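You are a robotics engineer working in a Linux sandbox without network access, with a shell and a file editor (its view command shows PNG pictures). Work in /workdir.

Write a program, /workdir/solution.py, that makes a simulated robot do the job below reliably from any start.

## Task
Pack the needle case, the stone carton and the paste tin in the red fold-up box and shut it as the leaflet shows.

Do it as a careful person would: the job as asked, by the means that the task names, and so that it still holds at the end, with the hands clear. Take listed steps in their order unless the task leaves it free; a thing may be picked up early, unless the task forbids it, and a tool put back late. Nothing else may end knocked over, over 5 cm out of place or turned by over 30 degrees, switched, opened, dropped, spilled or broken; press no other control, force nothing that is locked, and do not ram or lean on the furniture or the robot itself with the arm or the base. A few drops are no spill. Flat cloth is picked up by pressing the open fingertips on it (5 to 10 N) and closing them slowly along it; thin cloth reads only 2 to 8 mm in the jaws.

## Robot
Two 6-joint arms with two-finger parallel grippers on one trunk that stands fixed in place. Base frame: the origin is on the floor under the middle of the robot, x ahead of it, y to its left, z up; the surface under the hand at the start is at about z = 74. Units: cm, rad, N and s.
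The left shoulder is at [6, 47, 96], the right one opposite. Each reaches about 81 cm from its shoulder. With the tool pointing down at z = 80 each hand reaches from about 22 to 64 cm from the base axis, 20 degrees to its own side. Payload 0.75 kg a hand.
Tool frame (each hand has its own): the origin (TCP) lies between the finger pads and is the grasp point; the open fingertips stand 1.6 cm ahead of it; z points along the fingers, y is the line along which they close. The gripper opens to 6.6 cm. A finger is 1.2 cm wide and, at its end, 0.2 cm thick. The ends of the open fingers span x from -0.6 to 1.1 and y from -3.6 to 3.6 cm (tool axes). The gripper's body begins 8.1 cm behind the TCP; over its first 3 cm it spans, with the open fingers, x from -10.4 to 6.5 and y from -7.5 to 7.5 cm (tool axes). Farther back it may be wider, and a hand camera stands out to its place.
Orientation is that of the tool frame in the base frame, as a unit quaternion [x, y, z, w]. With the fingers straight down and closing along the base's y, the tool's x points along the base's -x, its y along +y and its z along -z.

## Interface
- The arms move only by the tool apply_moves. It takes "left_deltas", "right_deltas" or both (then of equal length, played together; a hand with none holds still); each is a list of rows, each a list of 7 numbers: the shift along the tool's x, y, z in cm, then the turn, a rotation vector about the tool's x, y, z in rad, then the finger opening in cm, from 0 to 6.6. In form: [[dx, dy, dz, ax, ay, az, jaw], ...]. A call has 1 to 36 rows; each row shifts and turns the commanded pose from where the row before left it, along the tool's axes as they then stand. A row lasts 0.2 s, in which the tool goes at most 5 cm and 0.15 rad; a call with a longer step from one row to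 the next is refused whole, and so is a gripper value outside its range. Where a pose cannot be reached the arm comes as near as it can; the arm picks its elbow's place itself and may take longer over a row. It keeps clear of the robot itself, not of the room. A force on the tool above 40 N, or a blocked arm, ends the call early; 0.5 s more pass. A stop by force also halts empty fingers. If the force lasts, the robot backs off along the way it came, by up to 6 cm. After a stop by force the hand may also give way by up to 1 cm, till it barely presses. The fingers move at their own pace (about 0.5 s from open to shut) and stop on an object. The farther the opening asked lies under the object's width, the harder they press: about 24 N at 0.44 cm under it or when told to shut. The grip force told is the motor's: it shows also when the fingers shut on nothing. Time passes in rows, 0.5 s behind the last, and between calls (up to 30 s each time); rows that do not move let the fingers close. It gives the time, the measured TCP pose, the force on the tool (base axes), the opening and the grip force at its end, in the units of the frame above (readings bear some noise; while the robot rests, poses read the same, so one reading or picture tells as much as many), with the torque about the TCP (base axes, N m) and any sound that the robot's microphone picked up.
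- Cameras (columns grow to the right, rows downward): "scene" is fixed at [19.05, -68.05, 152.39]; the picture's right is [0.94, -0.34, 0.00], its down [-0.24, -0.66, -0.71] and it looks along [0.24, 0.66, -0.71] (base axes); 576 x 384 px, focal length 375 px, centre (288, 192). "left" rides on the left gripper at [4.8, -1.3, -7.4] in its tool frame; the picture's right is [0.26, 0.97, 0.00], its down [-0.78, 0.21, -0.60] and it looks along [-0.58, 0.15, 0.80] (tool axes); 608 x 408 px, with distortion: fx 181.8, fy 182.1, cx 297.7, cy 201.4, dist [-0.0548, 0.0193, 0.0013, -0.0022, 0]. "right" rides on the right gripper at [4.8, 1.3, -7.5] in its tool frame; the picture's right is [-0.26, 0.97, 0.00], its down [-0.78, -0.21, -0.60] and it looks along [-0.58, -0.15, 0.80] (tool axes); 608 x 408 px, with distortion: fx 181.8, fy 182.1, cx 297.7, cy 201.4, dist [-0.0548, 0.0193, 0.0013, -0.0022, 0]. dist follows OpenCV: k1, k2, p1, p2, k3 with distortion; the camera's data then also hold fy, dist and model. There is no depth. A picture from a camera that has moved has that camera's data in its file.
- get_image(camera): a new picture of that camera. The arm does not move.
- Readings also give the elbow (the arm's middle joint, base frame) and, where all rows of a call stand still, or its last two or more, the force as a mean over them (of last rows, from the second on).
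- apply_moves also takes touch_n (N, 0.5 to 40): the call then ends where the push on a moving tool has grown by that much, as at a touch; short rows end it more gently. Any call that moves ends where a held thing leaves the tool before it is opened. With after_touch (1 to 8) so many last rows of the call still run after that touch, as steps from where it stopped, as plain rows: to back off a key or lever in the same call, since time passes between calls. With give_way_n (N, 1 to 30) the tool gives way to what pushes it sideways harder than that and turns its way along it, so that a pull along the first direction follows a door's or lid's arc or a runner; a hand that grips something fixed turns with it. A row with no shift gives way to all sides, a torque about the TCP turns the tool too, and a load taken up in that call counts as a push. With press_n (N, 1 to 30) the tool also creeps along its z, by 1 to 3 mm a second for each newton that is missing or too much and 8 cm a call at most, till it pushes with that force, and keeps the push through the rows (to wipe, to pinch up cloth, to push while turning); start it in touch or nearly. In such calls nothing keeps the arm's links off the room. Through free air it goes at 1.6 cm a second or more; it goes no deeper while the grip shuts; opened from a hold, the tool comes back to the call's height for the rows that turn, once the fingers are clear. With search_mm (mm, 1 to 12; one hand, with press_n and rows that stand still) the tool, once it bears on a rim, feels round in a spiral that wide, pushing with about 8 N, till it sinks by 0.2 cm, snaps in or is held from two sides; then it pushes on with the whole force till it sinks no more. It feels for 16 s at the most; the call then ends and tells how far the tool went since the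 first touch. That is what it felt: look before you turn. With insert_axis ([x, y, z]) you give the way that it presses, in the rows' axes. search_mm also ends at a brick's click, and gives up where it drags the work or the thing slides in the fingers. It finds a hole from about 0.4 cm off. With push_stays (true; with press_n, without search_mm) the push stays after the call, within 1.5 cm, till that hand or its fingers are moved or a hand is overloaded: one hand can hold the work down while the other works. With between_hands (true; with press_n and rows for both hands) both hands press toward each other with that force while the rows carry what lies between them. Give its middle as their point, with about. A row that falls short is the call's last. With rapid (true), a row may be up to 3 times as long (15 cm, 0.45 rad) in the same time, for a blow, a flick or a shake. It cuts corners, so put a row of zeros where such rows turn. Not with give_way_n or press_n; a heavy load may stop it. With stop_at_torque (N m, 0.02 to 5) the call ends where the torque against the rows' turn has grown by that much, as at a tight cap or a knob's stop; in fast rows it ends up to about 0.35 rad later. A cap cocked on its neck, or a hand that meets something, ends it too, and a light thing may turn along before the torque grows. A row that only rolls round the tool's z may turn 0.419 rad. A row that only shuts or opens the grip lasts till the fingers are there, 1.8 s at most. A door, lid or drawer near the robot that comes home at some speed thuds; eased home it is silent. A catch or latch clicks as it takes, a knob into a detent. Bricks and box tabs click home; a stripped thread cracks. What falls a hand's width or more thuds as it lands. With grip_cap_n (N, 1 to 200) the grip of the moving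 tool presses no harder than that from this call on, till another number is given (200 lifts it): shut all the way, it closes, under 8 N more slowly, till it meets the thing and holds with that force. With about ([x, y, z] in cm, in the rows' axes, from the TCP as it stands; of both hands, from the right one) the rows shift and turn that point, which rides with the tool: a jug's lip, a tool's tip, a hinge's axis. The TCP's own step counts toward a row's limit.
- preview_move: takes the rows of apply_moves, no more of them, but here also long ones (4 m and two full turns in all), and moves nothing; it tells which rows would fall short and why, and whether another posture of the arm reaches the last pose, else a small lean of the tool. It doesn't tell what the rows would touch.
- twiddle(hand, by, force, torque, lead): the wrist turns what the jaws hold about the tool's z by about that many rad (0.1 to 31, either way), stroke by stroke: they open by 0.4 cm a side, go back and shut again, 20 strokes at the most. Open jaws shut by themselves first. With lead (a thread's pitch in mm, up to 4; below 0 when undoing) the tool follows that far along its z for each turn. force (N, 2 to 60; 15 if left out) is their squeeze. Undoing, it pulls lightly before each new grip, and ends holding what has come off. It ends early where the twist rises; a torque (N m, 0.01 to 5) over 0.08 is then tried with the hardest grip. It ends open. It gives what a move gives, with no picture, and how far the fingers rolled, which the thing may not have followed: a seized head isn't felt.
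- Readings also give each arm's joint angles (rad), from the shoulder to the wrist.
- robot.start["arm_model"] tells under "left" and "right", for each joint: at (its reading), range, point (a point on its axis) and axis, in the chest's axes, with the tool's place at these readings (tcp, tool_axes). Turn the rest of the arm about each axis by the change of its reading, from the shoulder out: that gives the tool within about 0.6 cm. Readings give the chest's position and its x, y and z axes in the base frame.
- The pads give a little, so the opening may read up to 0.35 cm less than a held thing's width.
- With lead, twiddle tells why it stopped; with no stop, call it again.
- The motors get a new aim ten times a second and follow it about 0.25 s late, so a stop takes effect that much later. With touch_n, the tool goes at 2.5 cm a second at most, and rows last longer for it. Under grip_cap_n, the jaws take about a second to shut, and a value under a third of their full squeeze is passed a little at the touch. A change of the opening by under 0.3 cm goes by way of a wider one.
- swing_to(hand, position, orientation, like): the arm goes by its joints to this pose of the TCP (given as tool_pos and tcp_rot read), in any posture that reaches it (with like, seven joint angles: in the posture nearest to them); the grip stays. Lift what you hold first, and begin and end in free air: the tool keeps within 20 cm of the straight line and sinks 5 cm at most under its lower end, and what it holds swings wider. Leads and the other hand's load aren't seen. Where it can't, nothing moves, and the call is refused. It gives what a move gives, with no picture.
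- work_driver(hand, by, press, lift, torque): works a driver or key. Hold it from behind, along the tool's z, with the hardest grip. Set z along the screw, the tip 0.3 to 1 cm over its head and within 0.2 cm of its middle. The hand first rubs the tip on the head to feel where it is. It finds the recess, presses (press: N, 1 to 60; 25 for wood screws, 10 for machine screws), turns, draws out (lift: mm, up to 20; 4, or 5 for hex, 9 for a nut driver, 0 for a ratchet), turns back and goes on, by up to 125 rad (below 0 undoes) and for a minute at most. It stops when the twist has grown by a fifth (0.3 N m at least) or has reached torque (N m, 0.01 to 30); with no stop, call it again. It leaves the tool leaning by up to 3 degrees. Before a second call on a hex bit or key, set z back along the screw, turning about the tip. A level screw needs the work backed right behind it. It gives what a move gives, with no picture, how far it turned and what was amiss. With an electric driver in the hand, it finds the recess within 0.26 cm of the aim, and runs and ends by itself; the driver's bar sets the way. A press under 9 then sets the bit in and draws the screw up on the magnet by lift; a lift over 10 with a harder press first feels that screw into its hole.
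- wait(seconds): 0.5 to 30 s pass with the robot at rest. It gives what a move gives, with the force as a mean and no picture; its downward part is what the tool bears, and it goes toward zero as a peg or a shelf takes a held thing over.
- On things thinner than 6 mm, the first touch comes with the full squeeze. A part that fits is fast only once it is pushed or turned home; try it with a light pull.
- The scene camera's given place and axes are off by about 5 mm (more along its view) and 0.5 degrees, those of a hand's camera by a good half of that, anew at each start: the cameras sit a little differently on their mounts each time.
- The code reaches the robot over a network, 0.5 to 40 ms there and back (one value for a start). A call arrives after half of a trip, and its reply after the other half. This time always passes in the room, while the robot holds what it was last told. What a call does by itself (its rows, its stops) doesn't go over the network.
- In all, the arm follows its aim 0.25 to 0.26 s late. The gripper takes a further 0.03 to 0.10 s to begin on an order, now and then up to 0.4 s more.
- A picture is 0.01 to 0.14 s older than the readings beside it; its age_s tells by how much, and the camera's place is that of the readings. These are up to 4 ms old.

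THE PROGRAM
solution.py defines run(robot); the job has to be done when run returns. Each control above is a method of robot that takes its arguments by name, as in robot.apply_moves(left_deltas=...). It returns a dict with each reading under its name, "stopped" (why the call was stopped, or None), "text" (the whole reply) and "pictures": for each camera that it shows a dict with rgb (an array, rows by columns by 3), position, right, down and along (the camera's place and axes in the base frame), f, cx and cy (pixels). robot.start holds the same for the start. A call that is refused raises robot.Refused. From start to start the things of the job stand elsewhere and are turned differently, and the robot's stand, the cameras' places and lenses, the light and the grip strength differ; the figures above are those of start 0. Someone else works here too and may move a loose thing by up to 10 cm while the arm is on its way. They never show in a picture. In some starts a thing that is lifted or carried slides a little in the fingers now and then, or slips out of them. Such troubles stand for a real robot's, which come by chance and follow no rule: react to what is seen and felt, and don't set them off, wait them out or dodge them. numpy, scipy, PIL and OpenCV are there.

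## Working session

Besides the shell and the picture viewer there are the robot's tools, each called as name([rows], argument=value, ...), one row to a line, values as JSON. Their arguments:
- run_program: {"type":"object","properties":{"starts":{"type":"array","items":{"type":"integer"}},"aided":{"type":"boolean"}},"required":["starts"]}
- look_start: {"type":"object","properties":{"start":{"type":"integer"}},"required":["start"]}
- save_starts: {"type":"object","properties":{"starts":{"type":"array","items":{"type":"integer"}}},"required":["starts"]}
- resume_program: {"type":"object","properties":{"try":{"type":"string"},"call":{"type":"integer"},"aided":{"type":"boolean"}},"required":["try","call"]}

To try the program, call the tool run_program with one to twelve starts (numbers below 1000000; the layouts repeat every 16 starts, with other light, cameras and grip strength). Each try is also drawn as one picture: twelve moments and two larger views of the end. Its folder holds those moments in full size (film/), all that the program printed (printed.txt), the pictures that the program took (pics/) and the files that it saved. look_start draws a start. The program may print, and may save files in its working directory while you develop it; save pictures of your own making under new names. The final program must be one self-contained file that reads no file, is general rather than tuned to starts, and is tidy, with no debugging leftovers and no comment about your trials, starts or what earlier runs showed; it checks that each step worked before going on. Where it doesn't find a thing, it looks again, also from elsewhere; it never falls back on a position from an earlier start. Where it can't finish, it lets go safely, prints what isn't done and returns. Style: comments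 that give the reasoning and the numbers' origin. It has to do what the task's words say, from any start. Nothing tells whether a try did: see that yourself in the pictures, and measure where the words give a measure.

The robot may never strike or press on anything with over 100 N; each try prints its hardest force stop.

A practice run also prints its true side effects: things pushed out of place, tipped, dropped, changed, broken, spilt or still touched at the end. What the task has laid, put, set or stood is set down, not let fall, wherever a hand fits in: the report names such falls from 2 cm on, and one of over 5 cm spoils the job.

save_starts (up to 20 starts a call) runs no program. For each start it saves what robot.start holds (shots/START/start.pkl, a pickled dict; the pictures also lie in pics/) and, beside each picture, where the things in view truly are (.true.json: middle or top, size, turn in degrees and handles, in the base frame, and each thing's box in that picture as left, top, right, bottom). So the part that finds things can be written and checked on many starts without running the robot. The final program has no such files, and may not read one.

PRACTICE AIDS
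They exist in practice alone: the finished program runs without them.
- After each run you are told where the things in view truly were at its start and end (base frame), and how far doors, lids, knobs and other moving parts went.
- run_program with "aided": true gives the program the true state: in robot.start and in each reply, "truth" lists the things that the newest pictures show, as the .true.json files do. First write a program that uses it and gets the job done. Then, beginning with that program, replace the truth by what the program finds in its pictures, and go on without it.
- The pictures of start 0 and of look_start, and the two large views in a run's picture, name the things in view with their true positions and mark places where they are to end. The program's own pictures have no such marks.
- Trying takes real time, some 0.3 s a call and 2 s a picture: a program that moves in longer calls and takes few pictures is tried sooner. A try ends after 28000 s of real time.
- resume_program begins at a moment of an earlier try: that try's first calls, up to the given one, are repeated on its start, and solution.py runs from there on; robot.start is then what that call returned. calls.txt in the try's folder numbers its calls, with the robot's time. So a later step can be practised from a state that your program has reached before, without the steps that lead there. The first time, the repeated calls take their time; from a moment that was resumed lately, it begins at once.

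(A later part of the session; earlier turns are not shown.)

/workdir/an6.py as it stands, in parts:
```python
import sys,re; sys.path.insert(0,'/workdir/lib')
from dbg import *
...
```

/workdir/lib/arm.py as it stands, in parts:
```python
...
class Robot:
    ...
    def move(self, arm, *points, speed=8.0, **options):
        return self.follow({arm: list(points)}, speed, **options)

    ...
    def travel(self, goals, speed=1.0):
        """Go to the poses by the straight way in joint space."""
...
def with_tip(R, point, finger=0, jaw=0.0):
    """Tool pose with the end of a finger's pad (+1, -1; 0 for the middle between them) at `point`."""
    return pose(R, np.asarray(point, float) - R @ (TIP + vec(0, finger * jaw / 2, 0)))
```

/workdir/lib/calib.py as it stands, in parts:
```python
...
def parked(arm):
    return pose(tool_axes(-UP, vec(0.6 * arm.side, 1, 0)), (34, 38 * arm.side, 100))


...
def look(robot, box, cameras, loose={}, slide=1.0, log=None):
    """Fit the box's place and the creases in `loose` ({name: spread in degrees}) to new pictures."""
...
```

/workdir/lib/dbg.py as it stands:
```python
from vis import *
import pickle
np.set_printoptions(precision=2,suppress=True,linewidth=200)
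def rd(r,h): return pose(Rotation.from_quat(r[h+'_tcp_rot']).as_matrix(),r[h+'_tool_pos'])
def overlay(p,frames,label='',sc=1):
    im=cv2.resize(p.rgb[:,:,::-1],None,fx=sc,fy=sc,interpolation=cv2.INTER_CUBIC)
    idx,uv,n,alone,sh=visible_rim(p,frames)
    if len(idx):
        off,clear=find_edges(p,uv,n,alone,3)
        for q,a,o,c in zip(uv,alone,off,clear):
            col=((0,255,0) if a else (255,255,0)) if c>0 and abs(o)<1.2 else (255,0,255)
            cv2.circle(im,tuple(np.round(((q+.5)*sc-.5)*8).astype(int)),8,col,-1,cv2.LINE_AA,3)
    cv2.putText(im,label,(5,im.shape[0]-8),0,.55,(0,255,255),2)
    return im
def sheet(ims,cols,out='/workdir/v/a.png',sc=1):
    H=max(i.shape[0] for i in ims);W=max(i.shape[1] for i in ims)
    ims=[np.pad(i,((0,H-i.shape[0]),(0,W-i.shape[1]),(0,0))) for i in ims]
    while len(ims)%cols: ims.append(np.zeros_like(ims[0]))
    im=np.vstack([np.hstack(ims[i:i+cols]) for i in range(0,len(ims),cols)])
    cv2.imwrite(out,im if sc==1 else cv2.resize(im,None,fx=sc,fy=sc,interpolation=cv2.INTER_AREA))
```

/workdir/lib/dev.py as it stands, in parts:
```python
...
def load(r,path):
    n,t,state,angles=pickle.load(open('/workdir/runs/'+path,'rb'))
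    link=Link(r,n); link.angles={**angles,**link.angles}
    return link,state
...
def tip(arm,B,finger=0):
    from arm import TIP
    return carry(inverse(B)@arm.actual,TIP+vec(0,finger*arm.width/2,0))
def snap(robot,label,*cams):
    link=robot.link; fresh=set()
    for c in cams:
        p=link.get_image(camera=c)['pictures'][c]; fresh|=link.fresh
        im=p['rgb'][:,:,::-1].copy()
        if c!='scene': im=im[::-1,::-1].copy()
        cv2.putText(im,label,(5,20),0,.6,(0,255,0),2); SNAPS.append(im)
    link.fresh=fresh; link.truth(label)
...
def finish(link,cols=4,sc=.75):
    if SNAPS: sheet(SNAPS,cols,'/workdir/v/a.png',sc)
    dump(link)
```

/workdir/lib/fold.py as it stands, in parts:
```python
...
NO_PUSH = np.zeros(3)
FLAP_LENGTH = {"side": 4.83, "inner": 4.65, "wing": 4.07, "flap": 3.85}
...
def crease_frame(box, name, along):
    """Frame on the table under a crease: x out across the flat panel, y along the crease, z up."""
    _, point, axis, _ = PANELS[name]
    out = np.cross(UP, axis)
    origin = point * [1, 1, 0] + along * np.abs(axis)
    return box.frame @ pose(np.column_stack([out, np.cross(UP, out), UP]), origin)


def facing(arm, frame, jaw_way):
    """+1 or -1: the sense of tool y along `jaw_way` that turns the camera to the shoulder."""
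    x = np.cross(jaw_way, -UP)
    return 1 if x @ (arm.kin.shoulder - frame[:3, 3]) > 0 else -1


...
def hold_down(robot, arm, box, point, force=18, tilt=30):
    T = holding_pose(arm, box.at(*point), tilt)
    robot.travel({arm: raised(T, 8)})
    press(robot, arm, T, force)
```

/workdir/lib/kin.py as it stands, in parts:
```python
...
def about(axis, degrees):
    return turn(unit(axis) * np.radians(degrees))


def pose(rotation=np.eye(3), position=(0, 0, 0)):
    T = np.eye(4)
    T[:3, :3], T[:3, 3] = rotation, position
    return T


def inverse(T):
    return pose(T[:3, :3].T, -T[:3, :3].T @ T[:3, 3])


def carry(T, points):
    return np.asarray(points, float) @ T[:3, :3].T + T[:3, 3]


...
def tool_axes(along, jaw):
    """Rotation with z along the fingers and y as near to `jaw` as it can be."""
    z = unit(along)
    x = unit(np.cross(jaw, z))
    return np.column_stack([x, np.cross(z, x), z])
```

```bash
cd /workdir; cat runs/023_start9/printed.txt | cut -c1-220
```

```text
   side- edge [ 4.85 -0.01  0.26] 6.6 [10.23 -5.15  3.8 ] [array([ 2.8,  4.4, 23.4])]
   side- down [4.75 0.08 0.14] 6.6 [ 1.68  2.44 14.2 ] [array([ 2.2,  5.2, 23.2])]
   side- 30 [ 2.61 -0.38  1.8 ] 6.6 [ 8.97 -6.9  -4.1 ] [array([-0.6,  1.9, 23.3])]
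  TRUE side- 30 #47 t=101 [39.1, 8.1, 74.1] -178.0 tilt 0 {}
   side- edge [5.07 0.34 0.2 ] 6.6 [12.57 -4.22  2.2 ] [array([ 0.4,  1.4, 23.5])]
   side- down [5.04 0.39 0.22] 6.6 [11.81 -2.8  13.2 ] [array([-0.1,  3.1, 22.3])]
   side- 30 [ 2.56 -0.37  1.9 ] 6.6 [ 9.08 -6.71 -4.4 ] [array([ 0.3,  2.2, 23.7])]
  TRUE side- 30 #52 t=108 [39.1, 8.1, 74.1] -178.0 tilt 0 {}
   side- edge [5.   0.4  0.18] 6.6 [13.71 -3.06  3.3 ] [array([ 0.5,  1.4, 25. ])]
   side- down [4.8 0.4 0.2] 6.6 [-1.52  5.35 14.5 ] [array([ 0.8,  4. , 23.2])]
   side- 30 [ 2.68 -0.29  1.83] 6.6 [ 8.88 -6.8  -3.9 ] [array([ 0.3,  3.3, 23.9])]
  TRUE side- 30 #57 t=115 [39.1, 8.1, 74.1] -178.0 tilt 0 {}
   side- over [-3.38  0.37  1.78] 6.6 [ 7.49 -6.25 -3.7 ] [array([ 0.1,  3.2, 24.8])]
  TRUE side- swept #61 t=129 [39.1, 8.1, 74.1] -178.0 tilt 0 {}
seen [ 39.3    8.57 182.73] 77.81923495979281
  TRUE  #63 t=132 [39.1, 8.1, 74.1] -178.0 tilt 0 {}
   side+ edge [4.78 0.13 0.17] 6.6 [ 6.7  -2.48  0.8 ] [array([ 3.2,  3. , 22.2])]
   side+ down [4.77 0.14 0.01] 6.6 [ 2.77  4.09 21.3 ] [array([ 3.2,  4.3, 21.3])]
   side+ 30 [3.01 0.26 2.79] 6.6 [ 0.82  0.37 -4.2 ] [array([ 2.6,  1.6, 23.9])]
  TRUE side+ 30 #75 t=151 [39.4, 8.1, 74.1] -179.0 tilt 0 {}
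   side+ edge [4.55 0.03 0.16] 6.6 [ 4.17 -3.18  0.3 ] [array([ 1.6,  3. , 22.6])]
   side+ down [4.54 0.09 0.04] 6.6 [ 1.92  0.52 17.2 ] [array([ 4.5,  3.5, 21.7])]
   side+ 30 [3.09 0.2  2.72] 6.6 [-0.36  1.02 -4.9 ] [array([ 0.5, -0.9, 23.6])]
  TRUE side+ 30 #80 t=158 [39.4, 8.0, 74.1] -179.0 tilt 0 {}
   side+ edge [4.49 0.06 0.18] 6.6 [ 5.54 -3.94  2.1 ] [array([ 1. , -0.7, 22.5])]
   side+ down [4.49 0.03 0.  ] 6.6 [ 0.13  5.5  18.5 ] [array([ 2.4,  2.1, 21.7])]
   side+ 30 [3.   0.16 2.75] 6.6 [ 0.43  0.68 -4.8 ] [array([ 0.6, -0.7, 24.8])]
  TRUE side+ 30 #85 t=166 [39.4, 8.0, 74.1] -179.0 tilt 0 {}
   side+ over [-2.67 -0.17  2.43] 6.6 [ 3.72 -4.26  1.7 ] [array([ 0. ,  0.1, 23.1])]
  TRUE side+ swept #89 t=180 [39.4, 8.0, 74.1] -179.0 tilt 0 {}
seen [ 39.73   8.52 181.58] 81.34774781421949
  TRUE  #91 t=182 [39.4, 8.0, 74.1] -179.0 tilt 0 {}
CHECKPOINT sides call 93 t 187.3
```

```bash
cd /workdir; cat > solution.py <<'EOF'
import sys; sys.path.insert(0,'/workdir/lib')
from fold import *
import dev
def entry(robot,arm,box,name,along,lean,push,tilt=0,yaw=0):
    length=FLAP_LENGTH[name.rstrip("+-")]
    C = crease_frame(box, name, along)
    out = C[:3, 0]
    sense = facing(arm, C, out)
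    away = C[:3, 1] * np.sign(C[:3, 1] @ (C[:3, 3] - arm.kin.shoulder))
    R = about(UP,yaw)@tool_axes(-UP - out * np.tan(np.radians(lean)) + away * np.tan(np.radians(tilt)), sense * out)
    low = 0.2 * np.sin(np.radians(lean)) + 0.52 * np.sin(np.radians(tilt))
    def P(x, z):
        return with_tip(R, carry(C, (x, 0, z + low)), sense, OPEN)
    def rep(s,pic=True):
        if pic: robot.link.get_image(camera=arm.name)
        print("  ", name, s, dev.tip(arm, C, sense), arm.width, C[:3,:3].T@arm.force, robot.right.force, robot.link.angles[name], robot.link.box['centre'])
    robot.travel({arm: P(length + 0.7, 8)})
    robot.move(arm, (P(length + 0.7, 3), OPEN))
    look(robot, box, [arm])
    C = crease_frame(box, name, along)
    robot.move(arm, P(length + 0.7, 0.8), P(length + 0.6, 0.15), P(length, 0.15), (P(length, 0.15), OPEN, -3 * out), speed=3); rep("edge",0)
    robot.move(arm, (P(length, 0), OPEN, -4 * out - 7 * UP), speed=3); rep("down",0)
    robot.move(arm, (P(length, 0), OPEN, -push * out - 3 * UP), (P(length, 0), OPEN, -push * out), speed=3); rep("push")
    dev.snap(robot,'push',arm.name)
    for z in (.15,.3,.5,.8,1.2,1.7,2.3):
        robot.move(arm,(P(np.sqrt(length**2-z*z),z),OPEN,-push*out+UP*min(4,3*z)),speed=2); rep(z)
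        if dev.tip(arm,C,sense)[0]<np.sqrt(length**2-z*z)-1: break
    robot.move(arm, (P(length + 0.7, 3.5), OPEN, NO_PUSH))
def run(r):
    link,(robot,box)=dev.load(r,'018_start9/ck_drag.pkl'); robot.link=link; link.robot=robot
    L,R=robot.arms
    robot.travel({L:parked(L)})
    hold_down(robot,R,box,(-3,5,0))
    entry(robot,L,box,'side+',-5,6,11)
    entry(robot,L,box,'side+',-5,6,16)
    dev.finish(link,4,1)
EOF
```

```text
(no output)
```

resume_program(try="018_start9", call=36, aided=true)

```text
start 9: the program ran to its end; ended at 119 s after 44 calls; force stops 0; side effects: sampler is still touched; picture: runs/024_start9/film.png
truly, at the start (base frame, cm): needle case middle [55.4, 38.8, 74.9], turned 116.0 degrees; red fold-up box inside top [44.0, 9.5, 74.3], turned -180.0 degrees; stone carton middle [51.8, -41.3, 75.0], turned 166.0 degrees; paste tin middle [37.2, 41.7, 75.0], turned -68.0 degrees; red fold-up box middle [44.0, 9.6, 74.1], turned -180.0 degrees; red fold-up box inner wall middle [44.0, 26.1, 74.1], turned to 0.0 degrees (shut 90.0, open 0.0); red fold-up box wall top middle [44.0, 23.5, 74.1], turned to -0.0 degrees (shut 90.0, open 0.0); red fold-up box right back ear middle [32.5, -1.4, 74.1], turned to 0.0 degrees (shut 90.0, open 0.0); red fold-up box right lid wing middle [33.5, -12.3, 74.1], turned to 0.0 degrees (shut 90.0, open 0.0); red fold-up box front wall middle [44.0, 20.7, 74.1], turned to -0.0 degrees (shut 90.0, open 0.0); red fold-up box right front ear middle [32.4, 20.9, 74.1], turned to -0.0 degrees (shut 90.0, open 0.0); red fold-up box left front ear middle [55.5, 20.9, 74.1], turned to -0.0 degrees (shut 90.0, open 0.0); red fold-up box right side middle [32.4, 9.6, 74.1], turned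 to 0.0 degrees (shut 90.0, open 0.0); red fold-up box lid middle [44.0, -12.0, 74.1], turned to 0.0 degrees (shut 90.0, open 0.0); red fold-up box back wall middle [44.0, -1.4, 74.1], turned to -0.0 degrees (shut 90.0, open 0.0); red fold-up box lid flap middle [44.1, -22.1, 74.1], turned to 0.0 degrees (shut 90.0, open 0.0)
truly, at the end (base frame, cm): needle case middle [55.4, 38.8, 74.9], turned 116.0 degrees; red fold-up box inside top [40.0, 7.6, 74.3], turned 180.0 degrees; stone carton middle [51.8, -41.3, 75.0], turned 166.0 degrees; paste tin middle [37.2, 41.7, 75.0], turned -68.0 degrees; red fold-up box middle [40.0, 7.8, 74.1], turned 180.0 degrees; red fold-up box right side middle [28.4, 7.8, 74.2], turned to 0.0 degrees (shut 90.0, open 0.0); red fold-up box back wall middle [39.9, -3.3, 74.1], turned to 0.2 degrees (shut 90.0, open 0.0); red fold-up box right front ear middle [28.5, 19.1, 74.2], turned to 0.1 degrees (shut 90.0, open 0.0); red fold-up box left side middle [51.5, 7.7, 74.2], turned to 0.2 degrees (shut 90.0, open 0.0); red fold-up box left back ear middle [51.5, -3.3, 74.2], turned to 0.1 degrees (shut 90.0, open 0.0); red fold-up box front wall middle [40.0, 18.8, 74.2], turned to 0.0 degrees (shut 90.0, open 0.0); red fold-up box right back ear middle [28.4, -3.2, 74.2], turned to 0.2 degrees (shut 90.0, open 0.0); red fold-up box wall top middle [40.1, 21.6, 74.2], turned to -0.0 degrees (shut 90.0, open 0.0); red fold-up box lid middle [39.9, -13.9, 74.2], turned to -0.1 degrees (shut 90.0, open 0.0); red fold-up box inner wall middle [40.1, 24.3, 74.2], turned to -0.0 degrees (shut 90.0, open 0.0); red fold-up box left lid wing middle [50.4, -14.2, 74.2], turned to 0.0 degrees (shut 90.0, open 0.0)
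truly, parts that move: red fold-up box inner wall turns from 90 (shut) to 0 (open) degrees: 0 at the start, 0 to 0 on the way, -0 at the end; red fold-up box wall top turns from 90 (shut) to 0 (open) degrees: -0 at the start, -0 to -0 on the way, -0 at the end; red fold-up box right back ear turns from 90 (shut) to 0 (open) degrees: 0 at the start, 0 to 0.2 on the way, 0.2 at the end; red fold-up box right lid wing turns from 90 (shut) to 0 (open) degrees: 0 at the start, 0 to 0.1 on the way, 0.1 at the end; red fold-up box front wall turns from 90 (shut) to 0 (open) degrees: -0 at the start, -0 to -0 on the way, 0 at the end; red fold-up box right front ear turns from 90 (shut) to 0 (open) degrees: -0 at the start, -0 to 0.1 on the way, 0.1 at the end; red fold-up box left front ear turns from 90 (shut) to 0 (open) degrees: -0 at the start, -0 to -0 on the way, 0 at the end; red fold-up box right side turns from 90 (shut) to 0 (open) degrees: 0 at the start, 0 to 11.9 on the way, 0 at the end
   side+ edge [4.72 0.2  0.2 ] 6.6 [ 6.78 -3.25  2.2 ] [ 3.4  3.9 22.4] 0.2 [39.3, 8.1, 74.1]
   side+ down [4.73 0.23 0.  ] 6.6 [ 1.89  5.13 18.5 ] [ 3.2  4.7 20.8] 0.0 [39.3, 8.0, 74.1]
   side+ push [4.6  0.24 0.12] 6.6 [ 9.19 -3.04 -3.2 ] [ 2.1  2.6 24. ] 0.9 [39.4, 8.0, 74.1]
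  TRUE push #48 t=100 [39.4, 8.0, 74.1] -179.0 tilt 0 {}
   side+ 0.15 [4.55 0.26 0.16] 6.6 [ 7.45  1.12 -5.2 ] [ 2.5  2.6 22.8] 1.2 [39.4, 8.0, 74.1]
   side+ 0.3 [4.57 0.23 0.26] 6.6 [ 8.14  0.8  -7.3 ] [ 3.2  3.4 22.5] 2.9 [39.5, 8.0, 74.1]
   side+ 0.5 [4.52 0.29 0.46] 6.6 [ 6.72  0.35 -7.  ] [ 2.3  3.4 23.2] 4.7 [39.5, 8.0, 74.1]
   side+ 0.8 [4.48 0.21 0.82] 6.6 [ 6.75  1.25 -8.3 ] [ 3.   4.  22.9] 9.4 [39.5, 8.0, 74.1]
   side+ 1.2 [3.61 0.31 1.71] 6.6 [-0.19  0.41 -4.9 ] [ 2.4  2.8 25.1] 0.0 [39.5, 8.0, 74.1]
   side+ edge [4.81 0.17 0.23] 6.6 [ 8.18 -4.53  1.1 ] [ 4.1  4.9 22. ] 0.1 [39.5, 8.0, 74.1]
   side+ down [4.87 0.19 0.  ] 6.6 [ 0.73  4.68 16.9 ] [ 3.9  5.5 22.3] 0.0 [39.5, 7.9, 74.1]
   side+ push [4.36 0.14 0.09] 6.6 [11.37 -4.92 -4.1 ] [ 2.8  0.2 24. ] 1.0 [39.8, 7.8, 74.1]
  TRUE push #67 t=112 [39.8, 7.8, 74.1] -180.0 tilt 0 {'side+': 1.1}
   side+ 0.15 [4.34 0.15 0.21] 6.6 [10.38 -0.89 -5.6 ] [ 2.4  1.4 24.4] 2.0 [39.9, 7.8, 74.1]
   side+ 0.3 [4.31 0.09 0.23] 6.6 [ 9.   -0.25 -6.  ] [ 2.2  0.5 23.9] 2.6 [39.9, 7.8, 74.1]
   side+ 0.5 [4.32 0.13 0.36] 6.6 [ 7.74  1.48 -6.7 ] [ 3.5  0.6 23.9] 3.9 [39.9, 7.8, 74.1]
   side+ 0.8 [4.29 0.1  0.56] 6.6 [ 9.64  1.13 -6.9 ] [ 2.8  0.7 24.3] 6.7 [39.9, 7.8, 74.1]
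   side+ 1.2 [4.16 0.1  1.  ] 6.6 [ 8.89 -0.45 -7.4 ] [ 3.   1.6 23.3] 11.9 [40.0, 7.8, 74.1]
   side+ 1.7 [2.73 0.5  2.41] 6.6 [ 0.32  0.79 -4.5 ] [ 1.4 -0.3 25.3] 0.0 [40.0, 7.8, 74.1]
```

```bash
cd /workdir; cat > solution.py <<'EOF'
import sys; sys.path.insert(0,'/workdir/lib')
from fold import *
import dev
def entry(robot,arm,box,name,along,lean=8,push=9,rock=28,fine=True):
    length=FLAP_LENGTH[name.rstrip("+-")]
    C = crease_frame(box, name, along)
    out = C[:3, 0]
    sense = facing(arm, C, out)
    R0 = tool_axes(-UP - out * np.tan(np.radians(lean)), sense * out)
    near = R0[:,0]
    def P(x, z, tilt=0, yaw=0):
        # the corner on the camera's side is at (x, z); yaw > 0 turns the other corner to the card
        R = about(np.cross(UP,near),tilt) @ about(np.cross(near,out),yaw) @ R0
        return pose(R, carry(C,(x,0,z+0.2*np.sin(np.radians(lean))))-R@vec(0.89,sense*OPEN/2,1.6))
    def corners(): return [carry(inverse(C)@arm.actual,(x,sense*arm.width/2,1.6)) for x in (.89,-.14)]
    def rep(s,pic=True):
        if pic: robot.link.get_image(camera=arm.name)
        print("  ", name, s, *corners(), C[:3,:3].T@arm.force, robot.link.angles[name], robot.link.box['centre'])
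    robot.travel({arm: P(length + 0.7, 8)})
    robot.move(arm, (P(length + 0.7, 3), OPEN))
    look(robot, box, [arm])
    C = crease_frame(box, name, along)
    y0,y1=5,12
    s=lambda y: 1.03*np.sin(np.radians(y))
    print([carry(inverse(C)@P(0,0,28,12),(x,sense*3.3,1.6)) for x in (.89,-.14)])
    robot.move(arm, P(length + 0.7, 0.8,0,y0), P(length + 0.6, 0.12,0,y0), P(length+s(y0), 0.12,0,y0), (P(length+s(y0), 0.12,0,y0), OPEN, -push * out), speed=3); rep("edge",0)
    robot.move(arm, (P(length+s(y0), 0,0,y0), OPEN, -push * out - 6 * UP), speed=3); rep("down",0)
    for t in (.5,1):
        y=y0+t*(y1-y0)
        robot.move(arm, P(length+s(y0), 0,t*rock,y), speed=4); rep("rock %g"%t)
    robot.move(arm, (P(length-.2, 0.05,rock,-8),OPEN,-push*out), speed=4); rep("tuck")
    dev.snap(robot,'tuck',arm.name)
    for z in (.6,1.3,2.3):
        robot.move(arm,(P(np.sqrt(length**2-(z+.4)**2)-.2,z,rock,-8),OPEN,-push*out+UP*min(4,3*z)),speed=3); rep(z)
    dev.snap(robot,'up',arm.name)
    robot.move(arm, (P(length + 0.7, 3,rock,-8), OPEN, NO_PUSH),P(length + 0.7, 7,0,0))
def run(r):
    link,(robot,box)=dev.load(r,'018_start9/ck_drag.pkl'); robot.link=link; link.robot=robot
    L,R=robot.arms
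    robot.travel({L:parked(L)})
    hold_down(robot,R,box,(0,5,0),20)
    entry(robot,L,box,'side+',-5)
    entry(robot,L,box,'side-',-5)
    entry(robot,L,box,'inner',0)
    dev.finish(link,4,.7)
EOF
```

```text
(no output)
```

resume_program(try="018_start9", call=36, aided=true)

```text
start 9: the program ran to its end; ended at 144 s after 64 calls; force stops 0; side effects: sampler is still touched; picture: runs/025_start9/film.png
truly, at the start (base frame, cm): needle case middle [55.4, 38.8, 74.9], turned 116.0 degrees; red fold-up box inside top [44.0, 9.5, 74.3], turned -180.0 degrees; stone carton middle [51.8, -41.3, 75.0], turned 166.0 degrees; paste tin middle [37.2, 41.7, 75.0], turned -68.0 degrees; red fold-up box middle [44.0, 9.6, 74.1], turned -180.0 degrees; red fold-up box inner wall middle [44.0, 26.1, 74.1], turned to 0.0 degrees (shut 90.0, open 0.0); red fold-up box wall top middle [44.0, 23.5, 74.1], turned to -0.0 degrees (shut 90.0, open 0.0); red fold-up box right back ear middle [32.5, -1.4, 74.1], turned to 0.0 degrees (shut 90.0, open 0.0); red fold-up box right lid wing middle [33.5, -12.3, 74.1], turned to 0.0 degrees (shut 90.0, open 0.0); red fold-up box front wall middle [44.0, 20.7, 74.1], turned to -0.0 degrees (shut 90.0, open 0.0); red fold-up box right front ear middle [32.4, 20.9, 74.1], turned to -0.0 degrees (shut 90.0, open 0.0); red fold-up box left front ear middle [55.5, 20.9, 74.1], turned to -0.0 degrees (shut 90.0, open 0.0); red fold-up box right side middle [32.4, 9.6, 74.1], turned to 0.0 degrees (shut 90.0, open 0.0); red fold-up box lid middle [44.0, -12.0, 74.1], turned to 0.0 degrees (shut 90.0, open 0.0); red fold-up box back wall middle [44.0, -1.4, 74.1], turned to -0.0 degrees (shut 90.0, open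 0.0); red fold-up box lid flap middle [44.1, -22.1, 74.1], turned to 0.0 degrees (shut 90.0, open 0.0)
truly, at the end (base frame, cm): needle case middle [55.4, 38.8, 74.9], turned 116.0 degrees; red fold-up box inside top [40.0, 7.5, 74.3], turned 178.0 degrees; stone carton middle [51.8, -41.3, 75.0], turned 166.0 degrees; paste tin middle [37.2, 41.7, 75.0], turned -68.0 degrees; red fold-up box middle [40.0, 7.7, 74.1], turned 178.0 degrees; red fold-up box back wall middle [39.7, -3.4, 74.2], turned to 0.2 degrees (shut 90.0, open 0.0); red fold-up box inner wall middle [40.6, 24.2, 74.2], turned to -0.0 degrees (shut 90.0, open 0.0); red fold-up box wall top middle [40.5, 21.5, 74.2], turned to -0.0 degrees (shut 90.0, open 0.0); red fold-up box front wall middle [40.4, 18.8, 74.2], turned to -0.0 degrees (shut 90.0, open 0.0); red fold-up box right side middle [28.5, 8.0, 74.2], turned to 0.1 degrees (shut 90.0, open 0.0); red fold-up box left side middle [51.6, 7.3, 74.2], turned to 0.3 degrees (shut 90.0, open 0.0); red fold-up box left back ear middle [51.2, -3.7, 74.2], turned to 0.1 degrees (shut 90.0, open 0.0); red fold-up box left front ear middle [51.9, 18.6, 74.2], turned to 0.0 degrees (shut 90.0, open 0.0); red fold-up box lid middle [39.4, -13.9, 74.2], turned to -0.2 degrees (shut 90.0, open 0.0); red fold-up box right front ear middle [28.8, 19.3, 74.2], turned to 0.2 degrees (shut 90.0, open 0.0); red fold-up box right lid wing middle [28.8, -13.9, 74.2], turned to 0.0 degrees (shut 90.0, open 0.0)
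truly, parts that move: red fold-up box inner wall turns from 90 (shut) to 0 (open) degrees: 0 at the start, 0 to 0 on the way, -0 at the end; red fold-up box wall top turns from 90 (shut) to 0 (open) degrees: -0 at the start, -0 to -0 on the way, -0 at the end; red fold-up box right back ear turns from 90 (shut) to 0 (open) degrees: 0 at the start, 0 to 0.4 on the way, 0.4 at the end; red fold-up box right lid wing turns from 90 (shut) to 0 (open) degrees: 0 at the start, 0 to 0.1 on the way, 0 at the end; red fold-up box front wall turns from 90 (shut) to 0 (open) degrees: -0 at the start, -0 to 0.2 on the way, -0 at the end; red fold-up box right front ear turns from 90 (shut) to 0 (open) degrees: -0 at the start, -0 to 0.2 on the way, 0.2 at the end; red fold-up box left front ear turns from 90 (shut) to 0 (open) degrees: -0 at the start, -0 to -0 on the way, 0 at the end; red fold-up box right side turns from 90 (shut) to 0 (open) degrees: 0 at the start, -0.1 to 14.2 on the way, 0.1 at the end
4: the arm can't take that pose from this posture; short by 0.5 cm and 0.035 rad)"]
   side+ rock 1 [4.79 0.09 0.03] [4.59 1.   0.48] [4.26 4.56 1.4 ] 0.0 [39.3, 8.0, 74.1]
   side+ tuck [ 3.82 -0.25  0.08] [3.94 0.65 0.56] [ 6.83  3.57 -3.4 ] 0.3 [40.0, 7.7, 74.1]
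  TRUE tuck #52 t=104 [40.0, 7.7, 74.1] 179.0 tilt 0 {}
   side+ 0.6 [ 3.68 -0.3   0.59] [3.8  0.61 1.06] [ 7.27  2.05 -5.  ] 6.2 [40.0, 7.7, 74.1]
   side+ 1.3 [ 3.47 -0.29  1.32] [3.59 0.62 1.79] [ 7.78  2.24 -4.6 ] 14.2 [40.1, 7.7, 74.1]
   side+ 2.3 [ 1.8  -0.25  3.  ] [1.9  0.65 3.48] [-0.03  1.9  -3.  ] 0.1 [40.1, 7.7, 74.1]
  TRUE up #59 t=106 [40.1, 7.7, 74.1] 178.0 tilt 0 {}
[array([0.  , 0.  , 0.03]), array([-0.17, -0.9 ,  0.5 ])]
   side- edge [4.75 1.4  0.12] [4.75 0.37 0.11] [0.53 4.11 5.2 ] 0.2 [40.1, 7.7, 74.1]
   side- down [4.84 1.43 0.09] [4.84 0.4  0.08] [-3.62  6.63 14.  ] 0.1 [40.1, 7.7, 74.1]
   side- rock 0.5 [4.81 1.41 0.13] [4.73 0.41 0.36] [11.58 -4.19  0.7 ] 2.5 [40.1, 7.7, 74.1]
   side- rock 1 [4.77 1.26 0.12] [4.63 0.35 0.58] [13.5  -5.35  0.2 ] 0.1 [40.1, 7.7, 74.1]
   side- tuck [4.55 0.86 0.55] [ 4.76 -0.03  1.03] [-0.21  0.5  -2.6 ] 0.3 [40.1, 7.7, 74.1]
  TRUE tuck #72 t=121 [40.1, 7.7, 74.1] 178.0 tilt 0 {}
   side- 0.6 [4.25 0.76 0.88] [ 4.47 -0.12  1.35] [ 6.76 -2.98 -4.5 ] 0.3 [40.1, 7.7, 74.1]
   side- 1.3 [3.95 0.5  1.96] [ 4.16 -0.39  2.44] [ 9.87 -3.62 -4.8 ] 0.3 [40.1, 7.7, 74.1]
   side- 2.3 [3.04 0.5  2.76] [ 3.24 -0.39  3.24] [10.08 -4.02 -3.8 ] 0.3 [40.1, 7.7, 74.1]
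  TRUE up #79 t=123 [40.1, 7.7, 74.1] 178.0 tilt 0 {}
[array([-0.  ,  0.  ,  0.03]), array([-0.21, -0.89,  0.5 ])]
   inner edge [ 4.6  -0.58  0.78] [ 4.55 -1.61  0.82] [-0.96 -2.12 -4.3 ] -0.0 [40.1, 7.7, 74.1]
   inner down [ 4.78 -0.1   0.1 ] [ 4.72 -1.13  0.12] [-2.18 -0.84  6.4 ] -0.0 [40.1, 7.7, 74.1]
   inner rock 0.5 [ 5.06 -0.02  0.17] [ 4.93 -1.01  0.43] [-2.59 -6.15 -4.2 ] -0.0 [40.1, 7.7, 74.1]
   inner rock 1 [4.73 0.08 0.16] [ 4.54 -0.81  0.64] [-1.95 -2.94 -4.2 ] -0.0 [40.1, 7.7, 74.1]
   inner tuck [ 4.37 -0.52  0.64] [ 4.53 -1.41  1.14] [-1.08 -1.32 -3.2 ] -0.0 [40.0, 7.7, 74.1]
  TRUE tuck #92 t=139 [40.0, 7.7, 74.1] 178.0 tilt 0 {}
   inner 0.6 [ 3.97 -0.52  1.28] [ 4.13 -1.41  1.77] [-0.58 -1.21 -3.5 ] -0.0 [40.0, 7.7, 74.1]
   inner 1.3 [ 3.76 -0.48  2.14] [ 3.92 -1.37  2.64] [-0.49 -0.61 -3.4 ] -0.0 [40.0, 7.7, 74.1]
   inner 2.3 [ 3.24 -0.64  3.26] [ 3.41 -1.52  3.76] [-0.57 -1.81 -4.1 ] -0.0 [40.0, 7.7, 74.1]
  TRUE up #99 t=142 [40.0, 7.7, 74.1] 178.0 tilt 0 {}
```

```bash
cd /workdir; head -24 runs/025_start9/printed.txt | cut -c1-220
```

```text
[array([0.  , 0.  , 0.03]), array([-0.22,  0.89,  0.5 ])]
   side+ edge [4.81 0.24 0.24] [4.73 1.26 0.24] [ 8.9 -0.2 -3. ] 0.5 [39.3, 8.0, 74.1]
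   side+ down [4.71 0.31 0.23] [4.62 1.33 0.24] [ 5.5   2.91 15.9 ] -0.1 [39.3, 8.0, 74.1]
   side+ rock 0.5 [4.83 0.16 0.02] [4.68 1.14 0.27] [2.88 5.3  1.5 ] 0.0 [39.3, 8.0, 74.1]
   [48 t=101.8] ["left hand out of reach, approached as far as the arm can: row 4 (row 4: the arm can't take that pose from this posture; short by 0.5 cm and 0.035 rad)"]
STOP None ["left hand out of reach, approached as far as the arm can: row 4 (row 4: the arm can't take that pose from this posture; short by 0.5 cm and 0.035 rad)"]
   side+ rock 1 [4.79 0.09 0.03] [4.59 1.   0.48] [4.26 4.56 1.4 ] 0.0 [39.3, 8.0, 74.1]
   side+ tuck [ 3.82 -0.25  0.08] [3.94 0.65 0.56] [ 6.83  3.57 -3.4 ] 0.3 [40.0, 7.7, 74.1]
  TRUE tuck #52 t=104 [40.0, 7.7, 74.1] 179.0 tilt 0 {}
   side+ 0.6 [ 3.68 -0.3   0.59] [3.8  0.61 1.06] [ 7.27  2.05 -5.  ] 6.2 [40.0, 7.7, 74.1]
   side+ 1.3 [ 3.47 -0.29  1.32] [3.59 0.62 1.79] [ 7.78  2.24 -4.6 ] 14.2 [40.1, 7.7, 74.1]
   side+ 2.3 [ 1.8  -0.25  3.  ] [1.9  0.65 3.48] [-0.03  1.9  -3.  ] 0.1 [40.1, 7.7, 74.1]
  TRUE up #59 t=106 [40.1, 7.7, 74.1] 178.0 tilt 0 {}
[array([0.  , 0.  , 0.03]), array([-0.17, -0.9 ,  0.5 ])]
   side- edge [4.75 1.4  0.12] [4.75 0.37 0.11] [0.53 4.11 5.2 ] 0.2 [40.1, 7.7, 74.1]
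   side- down [4.84 1.43 0.09] [4.84 0.4  0.08] [-3.62  6.63 14.  ] 0.1 [40.1, 7.7, 74.1]
   side- rock 0.5 [4.81 1.41 0.13] [4.73 0.41 0.36] [11.58 -4.19  0.7 ] 2.5 [40.1, 7.7, 74.1]
   side- rock 1 [4.77 1.26 0.12] [4.63 0.35 0.58] [13.5  -5.35  0.2 ] 0.1 [40.1, 7.7, 74.1]
   side- tuck [4.55 0.86 0.55] [ 4.76 -0.03  1.03] [-0.21  0.5  -2.6 ] 0.3 [40.1, 7.7, 74.1]
  TRUE tuck #72 t=121 [40.1, 7.7, 74.1] 178.0 tilt 0 {}
   side- 0.6 [4.25 0.76 0.88] [ 4.47 -0.12  1.35] [ 6.76 -2.98 -4.5 ] 0.3 [40.1, 7.7, 74.1]
   side- 1.3 [3.95 0.5  1.96] [ 4.16 -0.39  2.44] [ 9.87 -3.62 -4.8 ] 0.3 [40.1, 7.7, 74.1]
   side- 2.3 [3.04 0.5  2.76] [ 3.24 -0.39  3.24] [10.08 -4.02 -3.8 ] 0.3 [40.1, 7.7, 74.1]
  TRUE up #79 t=123 [40.1, 7.7, 74.1] 178.0 tilt 0 {}
```

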